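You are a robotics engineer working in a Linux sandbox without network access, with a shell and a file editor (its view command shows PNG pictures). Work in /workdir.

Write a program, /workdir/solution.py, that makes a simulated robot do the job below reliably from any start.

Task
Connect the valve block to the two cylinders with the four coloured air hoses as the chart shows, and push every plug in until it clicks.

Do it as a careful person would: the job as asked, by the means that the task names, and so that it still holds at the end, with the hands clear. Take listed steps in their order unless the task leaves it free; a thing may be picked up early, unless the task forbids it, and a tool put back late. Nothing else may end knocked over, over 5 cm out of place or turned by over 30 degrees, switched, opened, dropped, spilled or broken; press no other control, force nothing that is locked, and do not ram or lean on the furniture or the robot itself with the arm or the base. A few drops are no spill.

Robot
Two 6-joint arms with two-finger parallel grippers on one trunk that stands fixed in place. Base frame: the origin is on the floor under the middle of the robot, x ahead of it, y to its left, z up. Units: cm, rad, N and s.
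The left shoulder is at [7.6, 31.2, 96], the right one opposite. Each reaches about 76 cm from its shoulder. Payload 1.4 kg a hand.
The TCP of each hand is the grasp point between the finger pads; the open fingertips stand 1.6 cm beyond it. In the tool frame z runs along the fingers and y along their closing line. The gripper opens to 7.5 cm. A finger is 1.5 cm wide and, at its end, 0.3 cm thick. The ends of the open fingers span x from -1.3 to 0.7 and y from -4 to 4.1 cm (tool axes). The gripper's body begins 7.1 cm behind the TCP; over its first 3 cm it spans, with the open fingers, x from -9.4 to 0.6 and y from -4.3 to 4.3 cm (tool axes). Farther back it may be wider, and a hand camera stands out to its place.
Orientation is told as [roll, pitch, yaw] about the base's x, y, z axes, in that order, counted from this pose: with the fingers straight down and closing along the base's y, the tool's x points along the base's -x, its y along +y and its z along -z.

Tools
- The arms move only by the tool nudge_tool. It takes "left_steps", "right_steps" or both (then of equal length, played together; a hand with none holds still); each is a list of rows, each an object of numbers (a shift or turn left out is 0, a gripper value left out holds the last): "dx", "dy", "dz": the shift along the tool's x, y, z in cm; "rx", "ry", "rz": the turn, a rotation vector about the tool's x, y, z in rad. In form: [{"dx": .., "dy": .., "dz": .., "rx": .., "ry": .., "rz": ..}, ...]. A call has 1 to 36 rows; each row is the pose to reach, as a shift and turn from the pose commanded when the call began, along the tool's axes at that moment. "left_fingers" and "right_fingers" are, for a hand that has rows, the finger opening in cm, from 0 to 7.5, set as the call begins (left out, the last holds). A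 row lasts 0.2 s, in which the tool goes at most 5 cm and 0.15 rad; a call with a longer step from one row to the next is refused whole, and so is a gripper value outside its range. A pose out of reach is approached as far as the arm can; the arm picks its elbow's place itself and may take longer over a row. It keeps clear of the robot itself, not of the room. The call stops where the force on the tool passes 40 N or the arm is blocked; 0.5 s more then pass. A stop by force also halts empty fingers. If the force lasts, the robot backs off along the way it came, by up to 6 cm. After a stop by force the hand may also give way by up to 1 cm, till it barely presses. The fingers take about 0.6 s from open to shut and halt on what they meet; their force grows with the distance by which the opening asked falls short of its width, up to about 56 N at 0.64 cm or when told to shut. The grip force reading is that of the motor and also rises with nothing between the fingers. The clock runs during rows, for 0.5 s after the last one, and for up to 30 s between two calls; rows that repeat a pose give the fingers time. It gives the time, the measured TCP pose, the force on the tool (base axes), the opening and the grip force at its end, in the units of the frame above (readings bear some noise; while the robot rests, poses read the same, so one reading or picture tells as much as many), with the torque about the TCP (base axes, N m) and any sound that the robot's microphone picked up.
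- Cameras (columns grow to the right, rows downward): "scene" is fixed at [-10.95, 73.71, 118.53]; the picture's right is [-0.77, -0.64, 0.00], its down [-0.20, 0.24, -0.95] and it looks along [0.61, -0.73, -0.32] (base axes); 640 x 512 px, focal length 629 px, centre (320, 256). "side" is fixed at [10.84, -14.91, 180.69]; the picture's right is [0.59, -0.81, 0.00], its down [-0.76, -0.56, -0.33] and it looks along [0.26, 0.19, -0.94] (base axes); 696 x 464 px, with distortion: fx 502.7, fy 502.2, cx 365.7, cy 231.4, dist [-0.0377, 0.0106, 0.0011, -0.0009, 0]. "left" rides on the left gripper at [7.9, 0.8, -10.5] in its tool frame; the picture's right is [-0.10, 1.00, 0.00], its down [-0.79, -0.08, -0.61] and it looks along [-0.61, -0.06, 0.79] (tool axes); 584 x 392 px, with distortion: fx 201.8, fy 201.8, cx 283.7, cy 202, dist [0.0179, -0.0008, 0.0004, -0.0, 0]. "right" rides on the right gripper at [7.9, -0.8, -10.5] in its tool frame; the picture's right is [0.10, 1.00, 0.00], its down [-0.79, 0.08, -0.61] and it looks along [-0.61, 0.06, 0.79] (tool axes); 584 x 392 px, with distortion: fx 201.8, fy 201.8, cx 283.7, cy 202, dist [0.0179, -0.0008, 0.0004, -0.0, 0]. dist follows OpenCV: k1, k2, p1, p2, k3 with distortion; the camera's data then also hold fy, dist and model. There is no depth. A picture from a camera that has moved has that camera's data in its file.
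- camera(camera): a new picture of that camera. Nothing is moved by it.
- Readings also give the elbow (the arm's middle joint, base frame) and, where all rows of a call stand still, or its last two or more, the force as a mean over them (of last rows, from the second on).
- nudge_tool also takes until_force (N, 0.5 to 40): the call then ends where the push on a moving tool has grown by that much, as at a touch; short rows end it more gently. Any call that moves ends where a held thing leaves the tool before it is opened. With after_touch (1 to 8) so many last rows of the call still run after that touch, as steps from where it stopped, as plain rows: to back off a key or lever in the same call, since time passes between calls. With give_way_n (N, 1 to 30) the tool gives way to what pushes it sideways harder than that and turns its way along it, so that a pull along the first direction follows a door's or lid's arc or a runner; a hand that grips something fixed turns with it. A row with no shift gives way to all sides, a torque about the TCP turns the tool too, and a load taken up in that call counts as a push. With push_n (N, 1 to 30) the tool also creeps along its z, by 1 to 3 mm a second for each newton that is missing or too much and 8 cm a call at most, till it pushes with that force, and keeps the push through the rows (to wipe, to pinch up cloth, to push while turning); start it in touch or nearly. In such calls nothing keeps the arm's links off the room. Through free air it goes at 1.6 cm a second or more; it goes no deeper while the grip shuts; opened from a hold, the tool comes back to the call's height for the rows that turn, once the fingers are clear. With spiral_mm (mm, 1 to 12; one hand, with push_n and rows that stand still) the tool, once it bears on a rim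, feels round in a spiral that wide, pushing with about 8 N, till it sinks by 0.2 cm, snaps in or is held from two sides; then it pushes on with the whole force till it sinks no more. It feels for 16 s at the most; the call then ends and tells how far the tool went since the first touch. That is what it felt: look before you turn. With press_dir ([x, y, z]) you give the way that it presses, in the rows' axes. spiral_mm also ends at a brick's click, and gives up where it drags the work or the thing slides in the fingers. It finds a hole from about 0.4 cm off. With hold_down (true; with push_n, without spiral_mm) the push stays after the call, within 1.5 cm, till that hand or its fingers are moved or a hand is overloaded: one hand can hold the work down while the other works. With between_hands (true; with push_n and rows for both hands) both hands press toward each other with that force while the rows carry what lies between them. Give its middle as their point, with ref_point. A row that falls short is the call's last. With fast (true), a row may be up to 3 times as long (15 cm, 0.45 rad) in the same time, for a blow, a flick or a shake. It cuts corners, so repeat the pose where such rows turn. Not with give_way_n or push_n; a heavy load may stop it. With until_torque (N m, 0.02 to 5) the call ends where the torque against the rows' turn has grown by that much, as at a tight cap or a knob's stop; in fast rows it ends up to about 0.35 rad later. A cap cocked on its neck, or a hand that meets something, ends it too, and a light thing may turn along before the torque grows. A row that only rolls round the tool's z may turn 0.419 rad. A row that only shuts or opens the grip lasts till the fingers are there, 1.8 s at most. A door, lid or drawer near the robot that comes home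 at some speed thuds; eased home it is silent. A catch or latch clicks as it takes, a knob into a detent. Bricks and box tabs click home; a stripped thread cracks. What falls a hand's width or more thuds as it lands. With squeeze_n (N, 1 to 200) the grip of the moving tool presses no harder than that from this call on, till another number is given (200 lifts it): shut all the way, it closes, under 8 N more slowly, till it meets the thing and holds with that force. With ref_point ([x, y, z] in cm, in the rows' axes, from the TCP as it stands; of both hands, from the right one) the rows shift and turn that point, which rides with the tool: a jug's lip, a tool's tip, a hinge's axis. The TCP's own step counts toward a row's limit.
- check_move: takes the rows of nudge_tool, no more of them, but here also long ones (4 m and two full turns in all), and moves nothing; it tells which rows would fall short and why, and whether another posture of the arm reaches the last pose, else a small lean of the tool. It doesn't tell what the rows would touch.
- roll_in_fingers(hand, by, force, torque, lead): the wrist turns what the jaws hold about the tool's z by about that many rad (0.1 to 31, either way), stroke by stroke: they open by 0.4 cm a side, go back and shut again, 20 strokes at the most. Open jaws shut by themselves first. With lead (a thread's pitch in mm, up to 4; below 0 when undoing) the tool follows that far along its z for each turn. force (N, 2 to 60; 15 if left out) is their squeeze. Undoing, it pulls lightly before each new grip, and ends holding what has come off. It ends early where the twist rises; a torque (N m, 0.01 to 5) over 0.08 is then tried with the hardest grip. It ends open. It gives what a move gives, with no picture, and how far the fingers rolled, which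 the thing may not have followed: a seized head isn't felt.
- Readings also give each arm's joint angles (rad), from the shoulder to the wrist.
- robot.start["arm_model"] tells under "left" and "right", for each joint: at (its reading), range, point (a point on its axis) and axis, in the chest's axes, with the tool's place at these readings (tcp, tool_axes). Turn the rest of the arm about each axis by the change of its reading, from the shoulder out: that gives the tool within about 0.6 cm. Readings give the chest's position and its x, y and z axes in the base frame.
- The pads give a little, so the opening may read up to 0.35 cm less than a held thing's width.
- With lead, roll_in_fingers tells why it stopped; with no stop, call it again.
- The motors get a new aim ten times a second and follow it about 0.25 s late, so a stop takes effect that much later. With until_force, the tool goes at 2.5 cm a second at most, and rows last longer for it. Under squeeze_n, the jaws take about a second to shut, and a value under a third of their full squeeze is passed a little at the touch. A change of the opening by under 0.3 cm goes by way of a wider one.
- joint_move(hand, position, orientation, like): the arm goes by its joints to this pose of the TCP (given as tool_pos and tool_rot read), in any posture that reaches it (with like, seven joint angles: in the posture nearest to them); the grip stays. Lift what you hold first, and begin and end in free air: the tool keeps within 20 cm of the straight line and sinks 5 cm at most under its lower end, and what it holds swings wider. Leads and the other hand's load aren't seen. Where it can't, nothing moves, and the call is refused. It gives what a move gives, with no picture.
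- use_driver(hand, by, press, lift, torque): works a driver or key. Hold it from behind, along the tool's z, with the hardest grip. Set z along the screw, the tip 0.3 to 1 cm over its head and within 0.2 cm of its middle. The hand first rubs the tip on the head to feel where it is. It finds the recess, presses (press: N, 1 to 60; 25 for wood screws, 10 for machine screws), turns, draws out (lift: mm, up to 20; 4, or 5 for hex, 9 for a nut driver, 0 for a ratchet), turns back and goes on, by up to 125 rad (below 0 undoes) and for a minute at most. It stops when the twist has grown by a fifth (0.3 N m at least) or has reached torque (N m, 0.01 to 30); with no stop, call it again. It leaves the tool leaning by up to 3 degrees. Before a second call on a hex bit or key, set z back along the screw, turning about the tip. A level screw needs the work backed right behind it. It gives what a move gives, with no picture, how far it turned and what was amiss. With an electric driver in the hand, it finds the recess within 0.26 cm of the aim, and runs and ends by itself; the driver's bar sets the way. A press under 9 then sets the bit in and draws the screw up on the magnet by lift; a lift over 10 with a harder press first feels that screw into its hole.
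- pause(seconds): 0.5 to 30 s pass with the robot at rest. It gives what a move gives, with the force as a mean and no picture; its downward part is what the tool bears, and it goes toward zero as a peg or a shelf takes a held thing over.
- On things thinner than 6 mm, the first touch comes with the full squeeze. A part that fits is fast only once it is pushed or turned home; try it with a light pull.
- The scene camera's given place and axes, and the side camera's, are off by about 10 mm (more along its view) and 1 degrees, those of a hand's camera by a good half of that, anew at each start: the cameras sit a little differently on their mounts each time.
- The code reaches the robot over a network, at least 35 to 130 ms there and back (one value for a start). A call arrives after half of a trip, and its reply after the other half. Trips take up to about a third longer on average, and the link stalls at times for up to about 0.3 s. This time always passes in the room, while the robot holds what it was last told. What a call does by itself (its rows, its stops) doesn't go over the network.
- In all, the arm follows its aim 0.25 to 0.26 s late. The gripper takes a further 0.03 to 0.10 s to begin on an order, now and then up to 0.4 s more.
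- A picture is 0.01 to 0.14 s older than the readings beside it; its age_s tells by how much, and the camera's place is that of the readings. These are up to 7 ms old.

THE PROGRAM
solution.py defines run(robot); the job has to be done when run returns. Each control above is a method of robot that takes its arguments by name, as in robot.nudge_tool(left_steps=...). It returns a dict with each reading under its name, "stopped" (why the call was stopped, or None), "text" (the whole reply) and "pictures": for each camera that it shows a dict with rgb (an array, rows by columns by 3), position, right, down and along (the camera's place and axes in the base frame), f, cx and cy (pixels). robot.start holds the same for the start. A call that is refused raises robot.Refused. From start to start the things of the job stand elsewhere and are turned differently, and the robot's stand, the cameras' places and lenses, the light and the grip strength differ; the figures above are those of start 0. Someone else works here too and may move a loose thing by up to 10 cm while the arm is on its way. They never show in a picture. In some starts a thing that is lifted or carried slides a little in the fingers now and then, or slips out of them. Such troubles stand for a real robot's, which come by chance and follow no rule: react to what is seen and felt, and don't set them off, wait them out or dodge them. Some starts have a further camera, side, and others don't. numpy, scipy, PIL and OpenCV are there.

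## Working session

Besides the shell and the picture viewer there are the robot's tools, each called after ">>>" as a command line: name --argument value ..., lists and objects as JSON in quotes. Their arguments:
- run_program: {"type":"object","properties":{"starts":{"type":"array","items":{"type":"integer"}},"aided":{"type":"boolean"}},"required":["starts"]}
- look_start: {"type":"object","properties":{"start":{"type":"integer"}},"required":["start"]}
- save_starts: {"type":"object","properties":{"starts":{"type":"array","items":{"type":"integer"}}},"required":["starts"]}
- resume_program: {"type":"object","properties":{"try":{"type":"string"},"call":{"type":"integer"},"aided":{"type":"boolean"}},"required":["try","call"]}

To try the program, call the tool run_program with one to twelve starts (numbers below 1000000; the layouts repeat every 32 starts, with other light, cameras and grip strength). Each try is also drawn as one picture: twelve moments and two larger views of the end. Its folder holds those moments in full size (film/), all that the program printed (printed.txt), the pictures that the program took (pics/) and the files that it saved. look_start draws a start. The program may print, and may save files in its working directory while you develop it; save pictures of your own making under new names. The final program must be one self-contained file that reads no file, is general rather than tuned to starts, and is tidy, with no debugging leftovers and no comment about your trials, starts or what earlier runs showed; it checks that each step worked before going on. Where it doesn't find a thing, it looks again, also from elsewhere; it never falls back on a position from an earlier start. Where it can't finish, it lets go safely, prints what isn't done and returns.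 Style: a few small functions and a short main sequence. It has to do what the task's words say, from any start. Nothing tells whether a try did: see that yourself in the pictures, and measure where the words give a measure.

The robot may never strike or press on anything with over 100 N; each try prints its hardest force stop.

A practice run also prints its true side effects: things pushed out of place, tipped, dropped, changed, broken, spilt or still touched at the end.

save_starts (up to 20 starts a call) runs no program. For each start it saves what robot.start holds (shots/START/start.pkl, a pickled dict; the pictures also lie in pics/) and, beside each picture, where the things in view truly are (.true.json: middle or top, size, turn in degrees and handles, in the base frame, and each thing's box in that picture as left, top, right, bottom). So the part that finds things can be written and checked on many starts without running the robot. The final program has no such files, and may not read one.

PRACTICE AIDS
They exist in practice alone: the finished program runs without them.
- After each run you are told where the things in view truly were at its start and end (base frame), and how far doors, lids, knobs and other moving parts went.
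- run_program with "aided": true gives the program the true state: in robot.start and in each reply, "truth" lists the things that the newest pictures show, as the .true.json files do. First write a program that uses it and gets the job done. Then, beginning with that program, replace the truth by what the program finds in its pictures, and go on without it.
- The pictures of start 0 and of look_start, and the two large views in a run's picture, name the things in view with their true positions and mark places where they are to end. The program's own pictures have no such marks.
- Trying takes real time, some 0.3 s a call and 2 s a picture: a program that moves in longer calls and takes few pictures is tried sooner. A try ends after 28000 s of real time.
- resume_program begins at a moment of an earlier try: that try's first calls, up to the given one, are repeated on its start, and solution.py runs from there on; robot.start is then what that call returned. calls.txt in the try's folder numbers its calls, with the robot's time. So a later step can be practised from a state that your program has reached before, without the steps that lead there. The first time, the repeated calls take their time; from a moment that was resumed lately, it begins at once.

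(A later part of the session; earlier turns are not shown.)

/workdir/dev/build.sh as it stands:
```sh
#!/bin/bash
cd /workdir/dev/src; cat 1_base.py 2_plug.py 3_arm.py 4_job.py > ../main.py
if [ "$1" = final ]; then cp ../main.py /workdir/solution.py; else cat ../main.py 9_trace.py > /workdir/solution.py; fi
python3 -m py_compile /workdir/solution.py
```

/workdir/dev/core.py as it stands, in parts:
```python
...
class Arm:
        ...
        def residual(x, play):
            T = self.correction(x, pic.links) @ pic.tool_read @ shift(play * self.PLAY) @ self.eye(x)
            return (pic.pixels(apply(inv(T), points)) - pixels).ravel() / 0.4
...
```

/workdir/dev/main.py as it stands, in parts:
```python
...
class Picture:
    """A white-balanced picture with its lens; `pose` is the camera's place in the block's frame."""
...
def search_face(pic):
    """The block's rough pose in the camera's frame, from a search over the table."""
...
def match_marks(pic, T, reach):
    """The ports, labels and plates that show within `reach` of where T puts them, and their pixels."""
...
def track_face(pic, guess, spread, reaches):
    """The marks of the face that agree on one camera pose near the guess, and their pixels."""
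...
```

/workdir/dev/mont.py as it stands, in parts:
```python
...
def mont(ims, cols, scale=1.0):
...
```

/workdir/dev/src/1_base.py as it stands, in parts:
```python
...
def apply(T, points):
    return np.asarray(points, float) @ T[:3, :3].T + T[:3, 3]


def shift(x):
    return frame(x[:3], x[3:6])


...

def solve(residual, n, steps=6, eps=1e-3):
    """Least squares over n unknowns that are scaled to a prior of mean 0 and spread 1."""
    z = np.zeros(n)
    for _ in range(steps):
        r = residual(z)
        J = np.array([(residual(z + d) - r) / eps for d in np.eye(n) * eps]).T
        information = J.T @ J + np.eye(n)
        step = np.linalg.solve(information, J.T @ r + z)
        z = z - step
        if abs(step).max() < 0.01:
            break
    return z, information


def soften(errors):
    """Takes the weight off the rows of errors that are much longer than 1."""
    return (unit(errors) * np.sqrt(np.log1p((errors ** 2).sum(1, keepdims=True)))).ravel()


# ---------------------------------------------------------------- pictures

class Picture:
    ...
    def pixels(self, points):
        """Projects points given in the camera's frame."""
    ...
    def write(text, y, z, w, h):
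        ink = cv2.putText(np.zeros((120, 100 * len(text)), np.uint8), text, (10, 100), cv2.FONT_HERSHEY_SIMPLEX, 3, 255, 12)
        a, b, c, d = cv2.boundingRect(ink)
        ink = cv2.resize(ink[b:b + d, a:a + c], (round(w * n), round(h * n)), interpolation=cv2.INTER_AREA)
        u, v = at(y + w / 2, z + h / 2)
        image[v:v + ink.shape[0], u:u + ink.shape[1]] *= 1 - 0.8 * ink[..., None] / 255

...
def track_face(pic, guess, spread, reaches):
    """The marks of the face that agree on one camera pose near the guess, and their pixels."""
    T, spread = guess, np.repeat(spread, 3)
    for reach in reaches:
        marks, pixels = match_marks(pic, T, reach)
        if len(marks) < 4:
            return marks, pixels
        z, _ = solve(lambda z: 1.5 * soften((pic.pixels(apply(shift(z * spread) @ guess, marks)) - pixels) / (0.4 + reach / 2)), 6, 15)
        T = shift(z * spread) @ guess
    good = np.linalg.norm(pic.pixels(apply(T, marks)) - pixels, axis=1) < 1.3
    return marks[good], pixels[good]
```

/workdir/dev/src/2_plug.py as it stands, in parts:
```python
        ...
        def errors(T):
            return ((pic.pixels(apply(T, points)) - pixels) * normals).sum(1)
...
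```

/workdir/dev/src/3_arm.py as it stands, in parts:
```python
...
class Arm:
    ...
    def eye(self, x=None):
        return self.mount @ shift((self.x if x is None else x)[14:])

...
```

```bash
cd /workdir; cat dev/src/2_plug.py dev/src/3_arm.py
```

```text
# ---------------------------------------------------------------- plugs in pictures

def ring(x, radius, sides):
    a = np.arange(sides) * 2 * np.pi / sides
    return np.c_[np.full(sides, x), radius * np.cos(a), radius * np.sin(a)]


PARTS = [np.r_[ring(back, radius, sides), ring(front, radius, sides)]
         for back, front, radius, sides in ((1.2, 1.8, 0.92, 6), (-1.2, 1.2, 1.02, 6), (-2.0, -1.2, 0.47, 10), (-3.2, -2.0, 0.3, 8))]


def cover(corners, pixels):
    hull = corners[cv2.convexHull(corners.astype(np.float32), returnPoints=False)[:, 0]]
    normals = unit((np.roll(hull, -1, axis=0) - hull)[:, ::-1] * [1, -1])
    return np.clip(0.5 - (normals @ pixels.T - (normals * hull).sum(1)[:, None]).max(0) / 2, 0, 1)


def render(pic, T, pixels):
    """The shares of nut, body, boot and hose in each pixel, for a plug at T in the camera's frame."""
    shares = np.array([cover(pic.pixels(apply(T, part)), pixels) for part in PARTS])
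    free = np.ones(len(pixels))
    for k in (3, 2, 1, 0) if T[:3, 0] @ T[:3, 3] > 0 else (0, 1, 2, 3):
        shares[k] = np.minimum(shares[k], free)
        free -= shares[k]
    return shares


def window(pic, T, reach=2.7):
    middle, radius = pic.pixels(T[:3, 3]), min(90, reach * pic.K[0, 0] * np.linalg.norm(T[:3, 3]) / T[2, 3] ** 2)
    v, u = np.indices(pic.rgb.shape[:2])
    near = np.hypot(u - middle[0], v - middle[1]) < radius
    return np.c_[u[near], v[near]]


def misfit(pic, colour, T, pixels):
    nut, body, boot, hose = render(pic, T, pixels)
    own, brass, black = (pic.maps[name][pixels[:, 1], pixels[:, 0]] for name in (colour, 'brass', 'black'))
    if colour == 'yellow':
        return np.r_[nut + body + hose - np.maximum(own, brass), 0.7 * boot * (1 - black), 0.3 * nut * np.clip(own - brass + 0.5, 0, 1)]
    return np.r_[body + hose - own, 0.7 * boot * (1 - black), 0.7 * (nut - brass)]


def fit_outline(pic, colour, T, spread):
    """Moves a plug, given in the camera's frame, onto its colours: the share left unexplained, and its pose."""
    pixels = window(pic, T)
    T = T @ shift(solve(lambda z: misfit(pic, colour, T @ shift(z * spread), pixels), 6, 10, 1e-2)[0] * spread)
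    return (misfit(pic, colour, T, pixels) ** 2).sum() / max(render(pic, T, pixels)[:2].sum(), 1), T


def inside_plug(points):
    x, y, z = np.moveaxis(points, -1, 0)
    across = np.where(x > -1.2, np.maximum(abs(z), 0.866 * abs(y) + 0.5 * abs(z)), np.hypot(y, z))
    return across < np.select([x > 1.8, x > 1.2, x > -1.2], [0, 0.8, 0.88], 0.46)


def plug_edges():
    """Points on the body's rear and long edges and round the boot, and the edges' directions there."""
    rear, boot = ring(-1.2, 1.022, 6), ring(-1.2, 0.465, 20)
    starts, runs = np.r_[rear, rear], np.r_[np.roll(rear, 1, axis=0) - rear, [(2.4, 0, 0)] * 6]
    points = np.concatenate([starts + t * runs for t in (0.2, 0.4, 0.6, 0.8)] + [boot])
    return points, np.concatenate([runs] * 4 + [np.cross((1, 0, 0), boot)])


def find_edges(pic, T, reach):
    """For the plug's edge points in view: the nearest edge in the picture, its normal and its weight."""
    points, runs = plug_edges()
    sight = np.array([0.05, 0.2, 0.4, 0.7, 1, 1.5, 2, 3])[:, None, None] * unit(inv(T)[:3, 3] - points)
    seen = ~inside_plug(points + sight).any(0)
    pixels = pic.pixels(apply(T, points[seen]))
    along = unit(pic.pixels(apply(T, (points + 0.05 * runs)[seen])) - pixels)
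    normals, steps = along[:, ::-1] * [1, -1], np.arange(-reach - 0.5, reach + 0.6, 0.25)
    profile = sum(pick_up(pic.rgb, (pixels + k * along)[:, None] + steps[:, None] * normals[:, None], cv2.INTER_CUBIC) for k in (-1, 0, 1)) / 3
    slope = np.linalg.norm(profile[:, 4:] - profile[:, :-4], axis=2)
    best, top = slope.argmax(1), slope.max(1)
    peak = np.clip(slope - 0.7 * top[:, None], 0, None) * (abs(np.arange(slope.shape[1]) - best[:, None]) < 5)
    offset = peak @ steps[2:-2] / (peak.sum(1) + 1e-9)
    weights = np.minimum(top / 0.15, 1) * (best > 0) * (best < slope.shape[1] - 1)
    return points[seen], pixels + offset[:, None] * normals, normals, weights


def fit_edges(pic, start, spread):
    """Moves a plug, given in the camera's frame, onto its edges: the share of them that fits, and its pose."""
    T = start
    for reach in (3, 2, 1.5, 1.5):
        points, pixels, normals, weights = find_edges(pic, T, reach)

        def errors(T):
            return ((pic.pixels(apply(T, points)) - pixels) * normals).sum(1)
        T = start @ shift(spread * solve(lambda z: weights * soften(errors(start @ shift(z * spread))[:, None] / (0.2 * reach)), 6, 8)[0])
    return np.mean(weights * np.exp(-(errors(T) / 0.5) ** 2)), T


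def thick_spots(pic, colour):
    """Places on the table where the colour is as broad as a plug, the broadest first."""
    width = cv2.distanceTransform((pic.maps[colour] > 0.5).astype(np.uint8), cv2.DIST_L2, 5)
    v, u = np.nonzero((width >= cv2.dilate(width, np.ones((5, 5)))) & (width > 2.2))
    if not len(u):
        return []
    places, depth = pic.on_plane(np.c_[u, v], PLUG_Z)
    radius, spots = width[v, u] * depth / pic.K[0, 0], []
    for k in np.argsort(-radius):
        if 0.55 < radius[k] < 2.2 and depth[k] < 55 and all(np.linalg.norm(places[k] - spot) > 1.8 for spot in spots):
            spots.append(places[k])
    return spots


def fit_spot(pic, colour, spot):
    """The plug that fits best at a spot on the table: its misfit and its pose."""
    guesses = [inv(pic.pose) @ posed(spot, yaw) for yaw in np.radians(np.arange(0, 360, 20))]
    pixels = window(pic, guesses[0])
    best = np.argmin([(misfit(pic, colour, guess, pixels) ** 2).sum() for guess in guesses])
    fits = [fit_outline(pic, colour, guesses[k], np.array([1, 1, 0.3, 0.1, 0.05, 0.4])) for k in (best, best - 9)]
    error, T = min(fits, key=lambda fit: fit[0])
    return error, pic.pose @ T


# ---------------------------------------------------------------- an arm and its camera

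class Arm:
    """One arm, with a running estimate of where the block is and of how its own readings err.

    The estimate holds the block's x, y, yaw, height and two tilts, five joint offsets, the sag of
    three joints, and the shift and turn of the camera on its mount.
    """
    MEAN = np.r_[47.5, 0, 0, 0, 0, 0, -0.014, 0.008, 0, 0, 0, 0.012, -0.002, 0.01, np.zeros(6)]
    SPREAD = np.r_[20, 20, 0.3, 0.4, 0.005, 0.005, 0.012, 0.012, 0.05, 0.035, 0.06, 0.004, 0.004, 0.006, 0.5, 0.5, 1.0, 0.007, 0.007, 0.007]
    PLAY = np.array([0.1, 0.1, 0.1, 0.004, 0.004, 0.004])
    STIFFNESS = np.array([8000, 8000, 8000, 1000, 1000, 1000])

    def __init__(self, robot, name, readings):
        self.robot, self.name, self.readings = robot, name, readings
        self.side = 1 if name == 'left' else -1
        model, chest = robot.start['arm_model'][name], np.array(robot.start['chest position'])
        self.used = [j for j, axis in enumerate(model['axis']) if np.any(axis)]
        self.axes = unit(np.array(model['axis'])[self.used])
        self.points = np.array(model['point'])[self.used] + chest
        self.zero = np.array(model['at'])[self.used]
        self.limits = np.array(model['range'])[self.used]
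        self.limits[2, 0] = 0.5
        self.rest = frame(chest + model['tcp'], Rotation.from_matrix(np.transpose(model['tool_axes'])).as_rotvec())
        self.mount = frame((7.92, 0.77 * self.side, -10.42))
        self.mount[:3, :3] = self.read_pose()[:3, :3].T @ Picture(robot.start['pictures'][name]).read[:3, :3]
        self.x, self.root = self.MEAN.copy(), np.diag(self.SPREAD)
        self.aim, self.other, self.parked, self.held = self.read_pose(), None, False, None

    def get(self, key):
        return np.array(self.readings[f'{self.name}_{key}'])

    def joints(self):
        return self.get('joint angles')[self.used]

    def read_pose(self):
        T = frame(self.get('tool_pos'))
        T[:3, :3] = Rotation.from_euler('xyz', self.get('tool_rot')).as_matrix() @ DOWN
        return T

    def forward(self, q):
        """The tool's pose, the joints' axes and a point on each, in the base frame."""
        T, axes, points = np.eye(4), [], []
        for axis, point, angle in zip(self.axes, self.points, q - self.zero):
            axes.append(T[:3, :3] @ axis)
            points.append(apply(T, point))
            T = T @ hinge(point, axis * angle)
        return T @ self.rest, np.array(axes), np.array(points)

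    def inverse(self, T, margin=0.0):
        """The joint angles nearest to a pose in the base frame, and whether they reach it."""
        swing = np.arctan2(*(T[:2, 3] - self.points[0, :2])[::-1]) - np.arctan2(*(self.points[3, :2] - self.points[0, :2])[::-1])
        q = np.array([self.zero[0] + self.axes[0, 2] * swing, 0.7, 1.6, 0.4, 1.57, 0])
        for _ in range(25):
            F, axes, points = self.forward(q)
            error = np.r_[T[:3, 3] - F[:3, 3], 20 * F[:3, :3] @ gap(F, T)[3:]]
            if np.linalg.norm(error) < 0.03:
                return q, True
            J = np.r_[np.cross(axes, F[:3, 3] - points).T, 20 * axes.T]
            step = np.linalg.solve(J.T @ J + np.eye(6), J.T @ error)
            q = np.clip(q + step / max(1, 2 * abs(step).max()), self.limits[:, 0] + margin, self.limits[:, 1] - margin)
        return q, False

    def correction(self, x, links):
        """Takes a pose as the motors read it to where it truly is in the block's frame."""
        F, axes, points = links
        load = np.cross(0.6 * points[4] + 0.4 * F[:3, 3] - points, axes)[:, 2] / 30
        T = inv(frame((x[0], x[1], TABLE + x[3]), (x[4], x[5], x[2])))
        for axis, point, angle in zip(axes[1:], points[1:], x[6:11] + np.r_[x[11:14], 0, 0] * load[1:]):
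            T = T @ hinge(point, axis * angle)
        return T

    def eye(self, x=None):
        return self.mount @ shift((self.x if x is None else x)[14:])

    def pose(self):
        return self.correction(self.x, self.forward(self.joints())) @ self.read_pose()

    def to_read(self, T):
        """The pose that the motors must read for the tool to be at T."""
        q = self.joints()
        for _ in range(2):
            q, _ = self.inverse(inv(self.correction(self.x, self.forward(q))) @ T)
        return inv(self.correction(self.x, self.forward(q))) @ T

    def reaches(self, T):
        return self.inverse(self.to_read(T), 0.12)[1]

    def bearing(self, place):
        """The direction in which the shoulder sees a place."""
        return np.arctan2(*(np.add(place[:2], self.x[:2]) - self.points[0, :2])[::-1]) - self.x[2]

    def follow(self, path, fingers=None, **options):
        """Sends the commanded pose through poses in the base frame, one row each."""
        if fingers is not None:
            options[self.name + '_fingers'] = float(fingers)
        for k in range(0, len(path), 36):
            rows = [dict(zip(('dx', 'dy', 'dz', 'rx', 'ry', 'rz'), gap(self.aim, T).tolist())) for T in path[k:k + 36]]
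            reply = self.robot.nudge_tool(**{self.name + '_steps': rows}, **options)
            self.readings.update(reply)
            self.aim = self.read_pose() if reply['stopped'] else path[k:k + 36][-1]
            if reply['stopped']:
                break
        return reply

    def go_read(self, *goals, step=3.5, **options):
        """Moves in straight lines through free air; tells whether nothing stopped the arm."""
        self.aim, self.parked = self.read_pose(), False
        path = [self.aim]
        for goal in goals:
            legs = [goal]
            if np.linalg.norm(gap(path[-1], goal)[3:]) > 1.5:
                legs.insert(0, self.forward((self.inverse(path[-1])[0] + self.inverse(goal)[0]) / 2)[0])
                legs[0][:3, 3] = (path[-1][:3, 3] + goal[:3, 3]) / 2
            for leg in legs:
                last, d = path[-1], gap(path[-1], leg)
                n = int(np.ceil(max(np.linalg.norm(d[:3]) / step, np.linalg.norm(d[3:]) / min(0.13, 0.05 * step), 0.5)))
                path += [last @ shift(d * k / n) for k in range(1, n + 1)]
        stopped = self.follow(path[1:], **options)['stopped']
        self.aim = self.read_pose()
        return not stopped

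    def go(self, *goals, **options):
        return self.go_read(*map(self.to_read, goals), **options)

    def travel(self, goal, **options):
        """Moves to a pose by a way that passes over the block and the hoses."""
        self.other.park()
        return self.go(above(self.pose()), above(goal), goal, **options)

    def park(self):
        if not self.parked:
            self.go_read(above(self.read_pose(), TABLE + 17), hand_pose((32, 34 * self.side, 98), 0, 0.2), hand_pose((28, 46 * self.side, 99), 0, 0))
            self.parked = True

    def grip(self, opening):
        self.follow([self.aim] * 3, fingers=opening)
        return float(self.get('grip_width'))

    def strained(self, read, force):
        """The pose to command so that the soft joints stay at `read` and the held plug pushes with `force`."""
        q, _ = self.inverse(read)
        F, axes, points = self.forward(q)
        tip = F @ self.held @ frame((PLUG_TIP, 0, 0))
        torque = np.cross(axes, tip[:3, 3] - points) @ (tip[:3, :3] @ force)
        return read @ inv(F) @ self.forward(q + torque / self.STIFFNESS)[0]

    def learn(self, residual, extra=0):
        """Updates the estimate with a measurement; `extra` counts unknowns of that measurement alone."""
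        n = len(self.x)
        z, information = solve(lambda z: residual(self.x + self.root @ z[:n], z[n:]), n + extra)
        self.x = self.x + self.root @ z[:n]
        self.root = self.root @ np.linalg.cholesky(np.linalg.inv(information)[:n, :n])
        return z[n:]

    def look(self, search=False):
        """Takes a picture and places it, by the block's face where that is in view."""
        pic = Picture(self.robot.camera(camera=self.name)['pictures'][self.name])
        links, read, play = self.forward(self.joints()), pic.read @ inv(self.mount), np.zeros(6)

        def tool(x, play):
            return self.correction(x, links) @ read @ shift(play * self.PLAY)
        if search:
            marks, pixels = track_face(pic, search_face(pic), (3, 0.15), (1.6, 0.7, 0.4))
        else:
            marks, pixels = track_face(pic, inv(tool(self.x, play) @ self.eye()), (0.7, 0.02), (1.0, 0.5))
        pic.marks = len(marks)
        if pic.marks >= 7:
            play = self.learn(lambda x, play: (pic.pixels(apply(inv(tool(x, play) @ self.eye(x)), marks)) - pixels).ravel() / 0.4, 6)
        pic.tool = tool(self.x, play)
        pic.pose = pic.tool @ self.eye()
        return pic


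def above(T, height=15):
    return frame((0, 0, max(0, height - T[2, 3]))) @ T


def find_fingertip(bright, pixel, down, k=4):
    side = np.array([-down[1], down[0]])
    a, b = np.meshgrid(np.arange(-28, 28, 1 / k), np.arange(-45, 28, 1 / k))
    patch = pick_up(bright, pixel + a[..., None] * side + b[..., None] * down, cv2.INTER_CUBIC)
    level = (np.percentile(patch[:20 * k], 8) + np.percentile(patch[-15 * k:], 30)) / 2
    _, labels, stats, _ = cv2.connectedComponentsWithStats((patch < level).astype(np.uint8))
    finger = labels == 1 + np.argmax(stats[1:, 4] * (stats[1:, 1] == 0))
    row = np.nonzero(finger.sum(1) >= 1.5 * k)[0][-1]
    return pixel + (np.nonzero(finger[row - k:row + 1])[1].mean() / k - 28) * side + (row / k - 45) * down


def learn_fingertips(arm, pics):
    """Ties the camera to the open fingers, which stay dark while the background changes."""
    bright = np.sort([pic.rgb.max(2) for pic in pics], axis=0)[-2]
    tips = [(0.62, s * (arm.get('grip_width') / 2 + 0.15), 1.22) for s in (-1, 1)]

    def project(x):
        return pics[0].pixels(apply(inv(arm.eye(x)), tips))
    guess = project(arm.x)
    seen = np.array([find_fingertip(bright, pixel, unit(guess[1] - guess[0])[::-1] * [1, -1]) for pixel in guess])
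    arm.learn(lambda x, _: (project(x) - seen).ravel() / 0.3)


def calibrate(arm):
    """Finds the block, then views it in several postures to learn the arm's errors."""
    s = arm.side
    arm.other.park()
    for place in ((34, 8 * s, 93), (30, 0, 95), (32, 16 * s, 97), (34, -6 * s, 92)):
        arm.go_read(hand_pose((32, 25 * s, 98), 0, 0.3), hand_pose(place, 0, 0.55), fingers=7.5)
        pics = [arm.look(search=True)]
        if pics[0].marks >= 7:
            break
    else:
        raise Unfinished('the valve block was not found')
    for x, y, z, yaw, lean in ((-10, 2, 14, 0, 0.1), (-11, -4, 12, 0.4, 0.6), (-9, 4, 9, 0, 0.55), (-10, 16, 12, -0.45, 0.3), (-13, 18, 16, 0.1, -0.1), (-12, 24, 14, -0.3, 0.7)):
        arm.go(hand_pose((x, s * y - arm.x[1] / 2, z), s * yaw, lean))
        pics.append(arm.look())
    learn_fingertips(arm, pics)
```

```bash
cd /workdir; cat dev/src/4_job.py dev/src/9_trace.py
```

```text
# ---------------------------------------------------------------- planning

Plan = namedtuple('Plan', 'arm plug grip port')
OPENING = 3.6


class Unfinished(Exception):
    pass


class Job:
    """The arms, which ports each hose belongs in, which are done and where the hoses were last seen."""

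    def __init__(self, robot):
        readings = dict(robot.start)
        self.arms = [Arm(robot, name, readings) for name in ('left', 'right')]
        self.arms[0].other, self.arms[1].other = self.arms[::-1]
        self.wiring, self.seated, self.seen = {}, [], {}

    def open_ports(self, colour):
        return [port for port in self.wiring[colour] if port not in self.seated]

    def heights(self, points):
        """How high the block, the chart and the seated plugs stand at each point."""
        boxes = [(-0.3, 6.5, 0, 21.4, 8.4), (0.3, 6.5, 0, 19.5, 13), (16, 45, 0, 26, 8), (20, 45, 0, 26, 29)]
        boxes += [box for port in self.seated for box in ((-4, 0, PORTS[port], 1.2, 5.8), (-7, 0, PORTS[port], 0.5, 5))]
        x, y = points[:, 0], points[:, 1]
        return np.max([top * ((x > x0) & (x < x1) & (abs(y - middle) < half)) for x0, x1, middle, half, top in boxes], axis=0)

    def fits(self, arm, T, opening=OPENING):
        """Whether the arm reaches this pose and its hand can come down to it without touching anything."""
        points = apply(T, hand_hull(opening))
        return (points[:, 2] > self.heights(points) - 0.2).all() and arm.reaches(T)


def hand_hull(opening):
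    t = np.linspace(0, 1, 12)[:, None]
    fingers = [(1 - t) * [front0, s * (opening / 2 + 0.3), 1.2] + t * [front1, s * (opening / 2 + wide), -6.5]
               for s in (-1, 1) for front0, front1 in ((0.7, 0.8), (0.1, -3.5), (-0.5, -7.8)) for wide in (1.5, 3.2)]
    body = [(x, y, -7) for x in (-9.4, -5, 0.8) for y in (-4.5, -2, 0, 2, 4.5)]
    camera = [(x, y, z) for x, z in ((6.2, -9.2), (9.6, -9.2), (10.5, -12.5)) for y in (-3, -1, 1, 3)]
    return np.concatenate(fingers + [body, camera])


def grip_for(lean, turn=0.0, back=0.0):
    """The hand's pose in a plug's frame; `back` takes the grip from the body onto the hose behind it."""
    return frame((-back, 0, 0), (0, 0, turn)) @ hand_pose((-0.1 - 0.6 * lean, 0, 0.5 if back else 0.7), 0, lean)


def port_pose(port, depth=1.6, offset=(0, 0)):
    """A plug's pose on a port's axis with its tip that deep."""
    return frame((depth - PLUG_TIP, PORTS[port] + offset[0], PORT_Z + offset[1]))


def levelled(T):
    return posed(T[:3, 3], heading(T), np.arcsin(T[2, 0]))


def pairings(job, colour, plugs):
    """Each free plug with each port that it may go to, so that the two legs of the hose do not cross."""
    ports = job.open_ports(colour)
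    if len(plugs) < 2 or len(ports) < 2:
        return [(plug, port) for port in sorted(ports) for plug in plugs]
    ahead = plugs[0][:3, 0] + plugs[1][:3, 0]
    left_first = sorted(plugs[:2], key=lambda plug: ahead[1] * plug[0, 3] - ahead[0] * plug[1, 3])
    return sorted(zip(left_first, sorted(ports, key=PORTS.get, reverse=True)), key=lambda pair: pair[1])


def nearest_first(job, place):
    return sorted(job.arms, key=lambda arm: -arm.side * (place[1] + arm.x[1]))


def plan_insertion(job, colour, plugs):
    for plug, port in pairings(job, colour, plugs):
        for arm in nearest_first(job, (0, PORTS[port])):
            for grip in map(grip_for, (0.65, 0.75, 0.58)):
                if job.fits(arm, plug @ grip) and arm.reaches(port_pose(port) @ grip) and arm.reaches(port_pose(port, -4) @ grip):
                    return Plan(arm, plug, grip, port)


def plan_move(job, colour, plugs):
    """Any grip by which a plug can be laid in a better place: on its body, or else on the hose behind it."""
    for back in (0, 4.5):
        for lean, turn in ((0.3, 0), (0.6, 0), (0.3, np.pi), (0, 0), (0, np.pi), (0.75, 0), (0.6, np.pi)):
            for plug in plugs:
                for arm in nearest_first(job, plug[:2, 3]):
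                    if job.fits(arm, plug @ grip_for(lean, turn, back)):
                        return Plan(arm, plug, grip_for(lean, turn, back), None)


def rest_place(job, colour, arm, grip):
    """Where to lay a plug so that a hand can take it from there into its port."""
    ports = job.open_ports(colour)
    taken = np.array([PORTS[port] for port in job.seated] + [99])
    target = np.mean([PORTS[port] for port in job.wiring[colour]])
    takers = [a for a in job.arms if a.reaches(port_pose(max(ports)) @ grip_for(0.75))]

    def cost(x, y, yaw):
        return abs(y - target) / 4 + abs(x + 8) / 3 + 3 * abs(yaw) - min(abs(taken - y).min(), 5.5)
    options = sorted(((x, y, yaw) for x in (-8, -12) for y in np.arange(-18, 18.1, 2) for yaw in (0, -0.5, 0.5, -1.1, 1.1, -1.7, 1.7)), key=lambda o: cost(*o))
    for picky in (True, False):
        for x, y, yaw in options:
            place = posed((x, y, PLUG_Z + 0.2), yaw)
            if job.fits(arm, place @ grip) and not (picky and not any(job.fits(a, place @ grip_for(0.65)) for a in takers)):
                return place


# ---------------------------------------------------------------- finding the plugs

def free_plugs(job, pic, colour):
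    """The plugs of this colour that lie on the table in the picture, the surest first."""
    found = []
    for spot in thick_spots(pic, colour):
        sight = unit(spot - pic.pose[:3, 3])
        seated = any(np.linalg.norm(np.cross(port_pose(port)[:3, 3] - spot, sight)) < 1.6 for port in job.wiring[colour] if port in job.seated)
        if not seated and -30 < spot[0] < 34 and abs(spot[1]) < 70 and not (0.5 < spot[0] and abs(spot[1]) < 20 and spot[0] < 7):
            error, plug = fit_spot(pic, colour, spot)
            if error < 0.4 and all(distance(plug, other) > 1.6 for _, other in found):
                found.append((error, plug))
    return [levelled(plug) for _, plug in sorted(found, key=lambda f: f[0])]


def view(job, place, height, arms=None):
    """Brings a camera over a place and takes a picture, if either arm can."""
    for back, lean in ((3, 0.15), (8, 0.4), (15, 0.65)):
        for arm in arms or sorted(nearest_first(job, place), key=lambda arm: arm.parked):
            yaw = arm.bearing(place) / 2
            T = posed((*place[:2], 0), yaw) @ hand_pose((-back, 0, height), 0, lean)
            if job.fits(arm, T, 7.5):
                arm.travel(T, fingers=7.5)
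                return arm.look()


def locate(job, colour):
    """The free plugs of a hose: looks closely where they were last seen, then searches the table."""
    for place in [None] + [(x, y) for x in (-8, 8, -20) for y in (0, 30, -30)]:
        if place:
            pic = view(job, place, 20)
            note_hoses(job, pic, [colour])
        if colour in job.seen:
            pic = view(job, job.seen.pop(colour), 13)
            plugs = free_plugs(job, pic, colour) if pic else []
            if plugs:
                job.seen[colour] = plugs[0][:2, 3]
                return plugs[:len(job.open_ports(colour))]
    return []


def note_hoses(job, pic, colours):
    for colour in colours if pic else ():
        plugs = free_plugs(job, pic, colour)[:2]
        if plugs:
            job.seen[colour] = np.mean([plug[:2, 3] for plug in plugs], axis=0)


def refind(pic, colour, plug):
    """The plug's pose from a close picture, or None where it no longer lies there."""
    error, T = fit_outline(pic, colour, inv(pic.pose) @ plug, np.array([1, 1, 0.4, 0.1, 0.1, 0.3]))
    if error < 0.45:
        return levelled(pic.pose @ T)


# ---------------------------------------------------------------- handling

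def take(job, colour, plan):
    """Closes in on the plug with the camera and grips it; tells whether it is held."""
    arm, plug, grip, _ = plan
    for stage, rise in enumerate((8, 3.5, 1.5)):
        (arm.go if stage else arm.travel)(frame((0, 0, rise)) @ plug @ frame((-rise / 4, 0, 0)) @ grip, fingers=OPENING)
        plug = refind(arm.look(), colour, plug)
        if plug is None or not job.fits(arm, plug @ grip):
            arm.go(above(arm.pose()))
            return False
    if abs(plug[2, 0]) < 0.1 and plug[2, 3] < PLUG_Z + 0.35:
        plug = posed(plug[:3, 3], heading(plug))
    arm.go(plug @ grip, step=0.6)
    plug = refind(arm.look(), colour, plug) if False else plug
    width = arm.grip(0)
    arm.held = inv(arm.pose()) @ plug
    on_body = np.linalg.norm(grip[:2, 3]) < 1.5
    if (1.5 < width < 2.2 if on_body else 0.15 < width < 0.8) and (plan.port is None or measure_held(arm, colour, True)):
        return True
    let_go(arm)
    return False


def measure_held(arm, colour, fresh=False):
    """Updates the held plug's pose in the hand from a new picture, and returns that picture."""
    pic, eye = arm.look(), arm.eye()
    if arm.get('grip_width') < 1.4:
        return None
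    if fresh:
        ahead = unit(arm.held[:3, 0] * [1, 0, 1])
        arm.held[:3, :3], arm.held[1, 3] = np.c_[ahead, (0, 1, 0), np.cross(ahead, (0, 1, 0))], 0
    fixed, start = np.array([0.7, 0.15, 0.5, 0.1, 0.008, 0.008]), inv(eye) @ arm.held
    score, T = fit_edges(pic, start, fixed)
    if fresh or score < 0.45 or np.linalg.norm(pic.pixels(T[:3, 3]) - pic.pixels(start[:3, 3])) > 1.5:
        _, start = fit_outline(pic, colour, start, np.array([0.7, 0.15, 0.5, 0.1, 0.008 if fresh else 0.15, 0.008]))
        score, T = max((fit_edges(pic, start @ frame(turn=(roll, 0, 0)), fixed) for roll in (0, np.pi / 6)), key=lambda fit: fit[0])
    arm.held, arm.score = eye @ T, score
    return pic if score > 0.3 else None


def let_go(arm):
    arm.grip(OPENING - 0.2)
    arm.held, T = None, arm.pose()
    arm.go(frame((-0.5, 0, 4)) @ T, above(frame((-3, 0, 4)) @ T))


def hanging(arm, x, y):
    """A high pose of the hand at which the hose's other plug dangles clear of the table."""
    options = [hand_pose((x, y * pull, z), arm.bearing((x, y)) * turn, 1.1) for pull in (1, 0.8, 0.6, 0.3) for z in (47, 43) for turn in (0, 0.5, 1)]
    return next((T for T in options if arm.reaches(T)), options[-1])


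def carry(arm, goal, landing=None):
    """Brings the held plug to a pose in front of the block. With `landing`, the whole hose is lifted
    over the others, so that its other plug comes down at that y."""
    here, there = arm.pose(), goal @ inv(arm.held)
    if landing is None:
        return arm.go(above(here, 7), above(frame((min(0, -8 - here[0, 3]), 0, 0)) @ here, 10), above(there, 10), there, step=2.5)
    aside = frame((0, landing - goal[1, 3], 0)) @ there
    arm.go(above(here, 8), hanging(arm, min(here[0, 3], -4), here[1, 3]), hanging(arm, -2, landing), step=2.5)
    return arm.go(above(aside, 22) if arm.reaches(above(aside, 22)) else above(there, 22), aside if arm.reaches(aside) else there, there, step=2)


def lay_down(job, colour, arm, grip):
    place = rest_place(job, colour, arm, grip)
    if place is None:
        place = posed((*(arm.pose() @ inv(grip))[:2, 3], PLUG_Z + 0.2), heading(arm.pose() @ inv(grip)))
    arm.held = inv(grip)
    far = len(job.open_ports(colour)) == 2 and abs(arm.pose()[1, 3] - place[1, 3]) > 12
    carry(arm, frame((0, 0, 3)) @ place, place[1, 3] if far else None)
    arm.go(place @ grip, step=1)
    job.seen[colour] = place[:2, 3]
    let_go(arm)


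def push(arm, goal, forces):
    """Brings the held plug to a pose, then pushes with each force in turn; tells whether it clicked."""
    read = arm.to_read(goal @ inv(arm.held))
    path = [arm.aim]
    for force in forces:
        last, T = path[-1], arm.strained(read, np.array(force, float))
        n = int(np.ceil(max(np.linalg.norm(gap(last, T)[:3]) / (0.4 if len(path) == 1 else 3), 0.5)))
        path += [last @ shift(gap(last, T) * k / n) for k in range(1, n + 1)]
    return 'snap' in str(arm.follow(path[1:]).get('heard'))


def tip_in_port(arm, colour, port):
    """The held plug's tip relative to the port's mouth, from a new picture; None if the plug is lost."""
    pic = measure_held(arm, colour)
    if pic:
        return apply(pic.tool @ arm.held, (PLUG_TIP, 0, 0)) - (0, PORTS[port], PORT_Z)


def plug_in(job, colour, arm, port):
    """Feels for the hole where it is likeliest, then pushes the plug home; tells whether it clicked."""
    grid = np.stack(np.meshgrid(*[np.arange(-0.8, 0.81, 0.05)] * 2), -1).reshape(-1, 2)
    belief = 1 / (1 + ((grid / (0.15, 0.22)) ** 2).sum(1)) ** 2
    stir = [(4, np.cos(a), np.sin(a)) for a in np.arange(8) * np.pi / 2]
    for _ in range(12):
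        offset = grid[belief.argmax()]
        for depth in (-2.6, -1.6, -0.9, -0.35):
            arm.go(port_pose(port, depth, offset) @ inv(arm.held), step=0.6)
            if depth < -1 and tip_in_port(arm, colour, port) is None:
                return False
        push(arm, port_pose(port, 0.8, offset), [(0, 0, 0)] + stir + [(5, 0, 0), (1, 0, 0)])
        tip = tip_in_port(arm, colour, port)
        if tip is None:
            return False
        if tip[0] > 0.5:
            for top in (22, 25, 28):
                if push(arm, port_pose(port, 1.4, tip[1:]), [(f, 0, 0) for f in (4, 10, 15, top - 3, top, top, top, 10, 0)]):
                    return True
        belief *= 1 - 0.8 * np.exp(-((grid - tip[1:]) ** 2).sum(1) / 0.18 ** 2)
        push(arm, port_pose(port, -2.6, tip[1:]), [(0, 0, 0)])
    return False


def connect(job, colour):
    """Works on one hose until both its plugs are seated."""
    for _ in range(10):
        ports = job.open_ports(colour)
        if not ports:
            return
        plugs = locate(job, colour)
        plan = plan_insertion(job, colour, plugs) or plan_move(job, colour, plugs)
        if plan is None or not take(job, colour, plan):
            continue
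        arm, port = plan.arm, plan.port
        if port is not None:
            landing = PORTS[port] + 8 * np.sign(sum(PORTS[p] - PORTS[port] for p in ports)) if len(ports) == 2 else None
            carry(arm, frame((0, 0, 1.5)) @ port_pose(port, -4.5), landing)
            if landing is not None:
                job.seen[colour] = np.array([-7, landing])
            if plug_in(job, colour, arm, port):
                job.seated.append(port)
                let_go(arm)
                continue
        lay_down(job, colour, arm, plan.grip)


def run(robot):
    job = Job(robot)
    job.wiring = {'red': '1B', 'yellow': '2D', 'blue': '3A', 'green': '4C'}
    for arm in job.arms:
        calibrate(arm)
        note_hoses(job, view(job, (0, 32 * arm.side), 20, [arm]), [c for c in job.wiring if c not in job.seen])
    for colour in sorted(job.wiring, key=lambda c: abs(job.seen.get(c, (0, 99))[1])):
        connect(job, colour)
    for arm in job.arms:
        arm.park()
    print('seated', job.seated)


# ---- development tracing ----
import pickle, sys, time
np.set_printoptions(precision=2, suppress=True, linewidth=200)
LOG = []
TRACE = open('trace.txt', 'w')
STACK = []
NOW = {}
def say(*a):
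    print(f"{NOW.get('n',0):3d} {NOW.get('time',0):5.0f}", *a, file=TRACE, flush=True)
def brief(v):
    if isinstance(v, np.ndarray) and v.shape == (4, 4):
        return f"<{v[0,3]:.1f} {v[1,3]:.1f} {v[2,3]:.2f} y{np.degrees(heading(v)):.0f} p{np.degrees(np.arcsin(v[2,0])):.0f}>"
    if isinstance(v, Plan): return f"Plan({v.arm.name} {brief(v.plug)} lean {np.arcsin(abs(v.grip[0,2])):.2f} turn {v.grip[1,1]<0} back {-v.grip[0,3]:.1f} {v.port})"
    if isinstance(v, (list, tuple)): return '[' + ' '.join(brief(x) for x in v[:4]) + ']'
    if isinstance(v, Arm): return v.name
    if isinstance(v, Picture): return f'pic{v.k}/{v.marks}'
    if isinstance(v, Job): return ''
    if isinstance(v, (float, np.floating)): return f'{v:.2f}'
    return str(v)
def traced(name, extra=None):
    f = globals()[name]
    def g(*a, **k):
        STACK.append(name)
        try: r = f(*a, **k)
        finally: STACK.pop()
        say(' ' * len(STACK) + name, *[brief(x) for x in a], '->', brief(r), extra(a, r) if extra else '')
        return r
    globals()[name] = g
def true_plugs(colour):
    return ' TRUE ' + ' '.join(f"({t['centre'][0]},{t['centre'][1]},{t['centre'][2]} t{t.get('tilt')})" for t in NOW.get('truth', []) if t['name'] == colour + ' plug') if 'truth' in NOW else ''
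for n_ in ('locate', 'plan_insertion', 'plan_move', 'take', 'carry', 'lay_down', 'plug_in', 'connect', 'let_go', 'rest_place', 'read_chart', 'looks_seated', 'refind', 'free_plugs'):
    if n_ in globals(): traced(n_)
traced('calibrate', lambda a, r: f'{a[0].x[:4]} {np.degrees(a[0].x[6:11])} {a[0].x[14:17]}')
traced('measure_held', lambda a, r: f"held {(hand_pose((0,0,0),0,0.65) @ a[0].held)[:3,3]} pitch {np.degrees(np.arcsin((hand_pose((0,0,0),0,0.65) @ a[0].held)[2,0])):.1f} score {getattr(a[0],'score',0):.2f} w {a[0].get('grip_width')}")
traced('tip_in_port', lambda a, r: true_plugs(a[1]))
_push = push
def push(arm, goal, forces):
    r = _push(arm, goal, forces); say('  push', brief(goal), max(f[0] for f in forces), '->', r, arm.get('force')); return r
_look = Arm.look
def look_(self, **k):
    pic = _look(self, **k); pic.k = len(LOG)
    LOG.append(dict(raw=NOW['raw'], pose=pic.pose, tool=pic.tool, marks=pic.marks, arm=self.name, n=NOW['n'], stack=list(STACK), held=None if self.held is None else self.held.copy(), truth=NOW.get('truth'), width=float(self.get('grip_width')), x=self.x.copy()))
    return pic
Arm.look = look_
class Spy:
    def __init__(s, r): s.r = r; s.start = r.start; s.Refused = r.Refused
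    def __getattr__(s, name):
        f = getattr(s.r, name)
        def g(**a):
            r = f(**a); NOW['n'] = NOW.get('n', 0) + 1
            if 'time' in r: NOW['time'] = r['time']
            if 'truth' in r: NOW['truth'] = r['truth']
            if name == 'camera':
                raw = dict(r['pictures'][a['camera']]); NOW['raw'] = raw
            if r.get('stopped') or r.get('heard'): say('   !!', STACK[-1:], r.get('stopped'), r.get('heard'))
            return r
        return g
_run = run
def run(robot):
    t = time.time()
    try: _run(Spy(robot))
    finally:
        for e in LOG: e['raw']['rgb'] = cv2.imencode('.png', e['raw']['rgb'])[1] if False else None
        pickle.dump(LOG, open('log.pkl', 'wb')); print('real', round(time.time() - t))
```

>>> run_program --starts '[10]' --aided true

```text
start 10: the program crashed; ended at 23 s after 9 calls; force stops 0; side effects: none; picture: runs/018_start10/film.png
truly, at the start (base frame, cm): red air hose middle [42.2, -37.1, 74.4]; red plug middle [54.2, -39.8, 74.9], turned -27.0 degrees; red plug middle [51.3, -45.3, 74.9], turned -27.0 degrees; yellow air hose middle [31.7, 22.8, 74.4]; yellow plug middle [43.2, 27.1, 74.9], turned 8.0 degrees; yellow plug middle [43.9, 20.9, 74.9], turned 7.0 degrees; blue air hose middle [42.3, -27.4, 74.4]; blue plug middle [54.5, -27.7, 74.9], turned -17.0 degrees; blue plug middle [52.9, -33.7, 74.9], turned -14.0 degrees; green air hose middle [38.5, 42.1, 74.4]; green plug middle [50.2, 38.5, 74.9], turned -32.0 degrees; green plug middle [47.0, 33.2, 74.9], turned -30.0 degrees
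truly, at the end (base frame, cm): red air hose middle [42.2, -37.1, 74.4]; red plug middle [54.2, -39.8, 74.9], turned -27.0 degrees; red plug middle [51.3, -45.3, 74.9], turned -27.0 degrees; yellow air hose middle [31.7, 22.8, 74.4]; yellow plug middle [43.2, 27.1, 74.9], turned 8.0 degrees; yellow plug middle [43.9, 20.9, 74.9], turned 7.0 degrees; blue air hose middle [42.3, -27.4, 74.4]; blue plug middle [54.5, -27.7, 74.9], turned -17.0 degrees; blue plug middle [52.9, -33.7, 74.9], turned -14.0 degrees; green air hose middle [38.5, 42.1, 74.4]; green plug middle [50.2, 38.5, 74.9], turned -32.0 degrees; green plug middle [47.0, 33.2, 74.9], turned -30.0 degrees; air line chart middle [75.9, 0.4, 87.3], turned -79.0 degrees
real 22
Traceback (most recent call last):
  File "solution.py", line 960, in run
    try: _run(Spy(robot))
         ~~~~^^^^^^^^^^^^
  File "solution.py", line 891, in run
    calibrate(arm)
    ~~~~~~~~~^^^^^
  File "solution.py", line 923, in g
    try: r = f(*a, **k)
             ~^^^^^^^^^
  File "solution.py", line 577, in calibrate
    raise Unfinished('the valve block was not found')
<run_path>.Unfinished: the valve block was not found
```

```bash
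cd /workdir; ls runs/018_start10 runs/018_start10/pics; cat runs/018_start10/calls.txt | cut -c1-200; cat dev/mont.py; grep -n "def search_block" -A25 dev/blk.py
```

```text
runs/018_start10:
calls.txt
film
film.png
log.pkl
pics
printed.txt
solution.py
trace.txt

runs/018_start10/pics:
000_left.json
000_left.png
000_right.json
000_right.png
000_scene.json
000_scene.png
000_side.json
000_side.png
004_left.json
004_left.png
007_left.json
007_left.png
010_left.json
010_left.png
013_left.json
013_left.png
1 3.1 s nudge_tool
2 5.8 s nudge_tool
3 5.9 s camera
4 11.7 s nudge_tool
5 11.8 s camera
6 16.9 s nudge_tool
7 17.0 s camera
8 22.6 s nudge_tool
9 22.8 s camera
import pickle, numpy as np, cv2, sys
def mont(ims, cols, scale=1.0):
    h=max(i.shape[0] for i in ims); w=max(i.shape[1] for i in ims)
    rows=(len(ims)+cols-1)//cols
    M=np.zeros((rows*h,cols*w,3),np.uint8)
    for k,i in enumerate(ims):
        M[k//cols*h:k//cols*h+i.shape[0],k%cols*w:k%cols*w+i.shape[1]]=i
    if scale!=1: M=cv2.resize(M,None,fx=scale,fy=scale,interpolation=cv2.INTER_AREA if scale<1 else cv2.INTER_CUBIC)
    return M
52:def search_block(pic,cam):
53-    """coarse search: returns (score, block pose in camera)"""
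54-    k=2; tpl=cv2.GaussianBlur(draw_face(k),(0,0),0.5); G=face_grid(k,20,12); img=cv2.GaussianBlur(pic.rgb,(0,0),1.3); best=[]
55-    for x in np.arange(41,66,1.5):
56-        for yaw in np.radians(np.arange(-20,21,5)):
57-            for roll in np.radians((-6,-3,0,3,6)):
58-                T=inv(cam)@frame((x,0,TABLE),(roll,0,yaw))
59-                m=cv2.matchTemplate(pic.sample(apply(T,G),img),tpl,cv2.TM_CCOEFF_NORMED); _,v,_,(a,b)=cv2.minMaxLoc(m)
60-                best.append((v,T@frame((0,20-a/k,12-b/k))))
61-    return max(best,key=lambda b:b[0])
62-K=10
63-FACE=cv2.GaussianBlur(draw_face(K),(0,0),0.8)
64-MARKS=[(y,PORT_Z,1.2,1.2) for y in PORTS.values()]+[(y,PORT_Z+2.3,1.1,1.1) for y in PORTS.values()]+[(y+d,PORT_Z-3.2,1.3,0.9) for _,y,_,_ in BODIES for d in (-2.8,0,2.8)]
65-def match_marks(pic,T,reach,least=0.6):
66-    n=round(reach*K); flat=pic.sample(apply(T,face_grid(K,n/K,n/K))); P=[];Q=[];S=[];I=[]
67-    for i,(y,z,w,h) in enumerate(MARKS):
68-        a,b,c,d=(round(v*K) for v in (22-y-w,22-y+w,8.5-z-h,8.5-z+h))
69-        m=cv2.matchTemplate(flat[c:d+2*n,a:b+2*n],FACE[c:d,a:b],cv2.TM_CCOEFF_NORMED); _,v,_,(u,r)=cv2.minMaxLoc(m)
70-        if v>least and 0<u<2*n and 0<r<2*n:
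71-            du=.5*(m[r,u-1]-m[r,u+1])/(m[r,u-1]-2*v+m[r,u+1]-1e-9); dr=.5*(m[r-1,u]-m[r+1,u])/(m[r-1,u]-2*v+m[r+1,u]-1e-9)
72-            P.append((0,y,z)); Q.append((0,y-(u+du-n)/K,z-(r+dr-n)/K)); S.append(v); I.append(i)
73-    return np.reshape(P,(-1,3)),pic.pixels(apply(T,np.reshape(Q,(-1,3)))),np.array(S),np.array(I)
74-def track_block(pic,T0,sig=(1.5,0.06),reaches=(1.6,0.7,0.4)):
75-    T=T0; x=np.zeros(6); C0=inv(T0); sig=np.repeat(sig,3)
76-    for reach in reaches:
77-        P,uv,S,I=match_marks(pic,T,reach)
```

```bash
cd /workdir
cat > dev/dbg.py <<'E'
import sys, pickle, glob, os, json, re
sys.path.insert(0,'/workdir/dev')
import numpy as np, cv2
from main import *
from mont import mont
np.set_printoptions(precision=2, suppress=True, linewidth=200)
def rundir(r):
    return sorted(glob.glob(f'/workdir/runs/{int(r):03d}_start*'))[0] if str(r).isdigit() else glob.glob('/workdir/runs/'+r+'*')[0]
def load(r):
    d=rundir(r); L=pickle.load(open(d+'/log.pkl','rb'))
    files=sorted((f for f in glob.glob(d+'/pics/*.png') if not os.path.basename(f).startswith('000_') and re.search('left|right',os.path.basename(f))), key=lambda f:int(os.path.basename(f).split('_')[0]))
    files=files[len(files)-len(L):] if len(files)>len(L) else files
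    for e,f in zip(L,files): e['file']=f
    return L
def pic(e):
    raw=dict(e['raw']); raw['rgb']=cv2.imread(e['file'])[...,::-1].copy()
    p=Picture(raw); p.pose=e['pose']; p.tool=e['tool']; p.marks=e['marks']; return p
def show(ims,cols=2,scale=1,name='a'):
    cv2.imwrite(f'/workdir/dev/out/{name}.png',mont(ims,cols,scale))
def img(e,flip=True):
    im=cv2.imread(e['file']); return im[::-1,::-1].copy() if flip else im
E
cd dev; python3 - <<'E'
from dbg import *
L=load(18)
for e in L:
    p=pic(e); T=search_face(p); print((p.read@T)[:3,3], e['marks'])
    for r in (1.6,): 
        m,px=match_marks(p,T,r); print(len(m))
    print(len(track_face(p,T,(3,.15),(1.6,.7,.4))[0]))
show([img(e) for e in L])
E
sed -n 74,90p blk.py
```

```text
[46.69 -3.49 74.  ] 0
25
0
[46.65 -3.98 74.  ] 0
25
0
[46.65 -3.98 74.  ] 0
25
0
[46.65 -3.95 74.71] 0
25
0
def track_block(pic,T0,sig=(1.5,0.06),reaches=(1.6,0.7,0.4)):
    T=T0; x=np.zeros(6); C0=inv(T0); sig=np.repeat(sig,3)
    for reach in reaches:
        P,uv,S,I=match_marks(pic,T,reach)
        if len(P)<4: return None
        sc=0.4+reach*0.5
        def res(x):
            e=(pic.pixels(apply(inv(C0@shift(x)),P))-uv)/sc; n=np.linalg.norm(e,axis=1,keepdims=True)+1e-9
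            return np.r_[(e*np.sqrt(np.log1p(n*n))/n).ravel()*1.5,x/sig]
        x=least_squares(res,x,x_scale=sig,method='lm').x; T=inv(C0@shift(x))
    e=pic.pixels(apply(T,P))-uv; ok=np.linalg.norm(e,axis=1)<1.3
    return T,P[ok],uv[ok],I[ok],e[ok],S[ok]
```

View /workdir/dev/out/a.png

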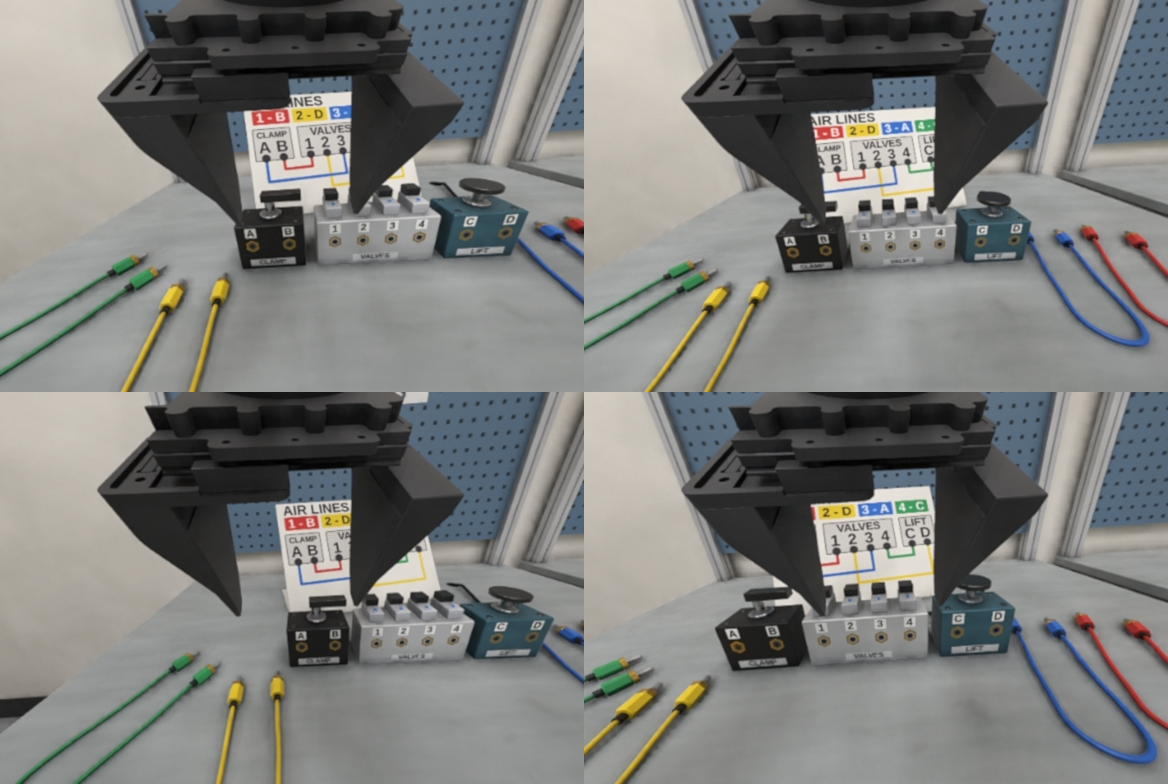

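```bash
cd /workdir/dev; python3 - <<'E'
import re
s=open('src/1_base.py').read()
a=s.index('def solve('); b=s.index('# ---------------------------------------------------------------- pictures')
s=s[:a]+'''def solve(residual, n, steps=6, eps=1e-3, trust=None):
    """Least squares over n unknowns that are scaled to a prior of mean 0 and spread 1.

    With `trust`, the residual comes in rows, and those much longer than 1 lose their weight.
    """
    z = np.zeros(n)
    for _ in range(steps):
        r = residual(z)
        weights = 1 if trust is None else (trust / np.sqrt(1 + (r ** 2).sum(1)))[:, None]
        J = np.array([(weights * (residual(z + d) - r)).ravel() / eps for d in np.eye(n) * eps]).T
        information = J.T @ J + np.eye(n)
        step = np.linalg.solve(information, J.T @ (weights * r).ravel() + z)
        z = z - step
        if abs(step).max() < 0.01:
            break
    return z, information


'''+s[b:]
s=s.replace("solve(lambda z: 1.5 * soften((pic.pixels(apply(shift(z * spread) @ guess, marks)) - pixels) / (0.4 + reach / 2)), 6, 15)","solve(lambda z: (pic.pixels(apply(shift(z * spread) @ guess, marks)) - pixels) / (0.4 + reach / 2), 6, 15, trust=1.5)")
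open('src/1_base.py','w').write(s)
s=open('src/2_plug.py').read()
s=s.replace("solve(lambda z: weights * soften(errors(start @ shift(z * spread))[:, None] / (0.2 * reach)), 6, 8)","solve(lambda z: errors(start @ shift(z * spread))[:, None] / (0.2 * reach), 6, 10, trust=weights)")
open('src/2_plug.py','w').write(s)
E
./build.sh; python3 - <<'E'
from dbg import *
L=load(18)
for e in L:
    p=pic(e); T=search_face(p)
    print(len(track_face(p,T,(3,.15),(1.6,.7,.4))[0]))
E
```

```text
25
25
25
25
```

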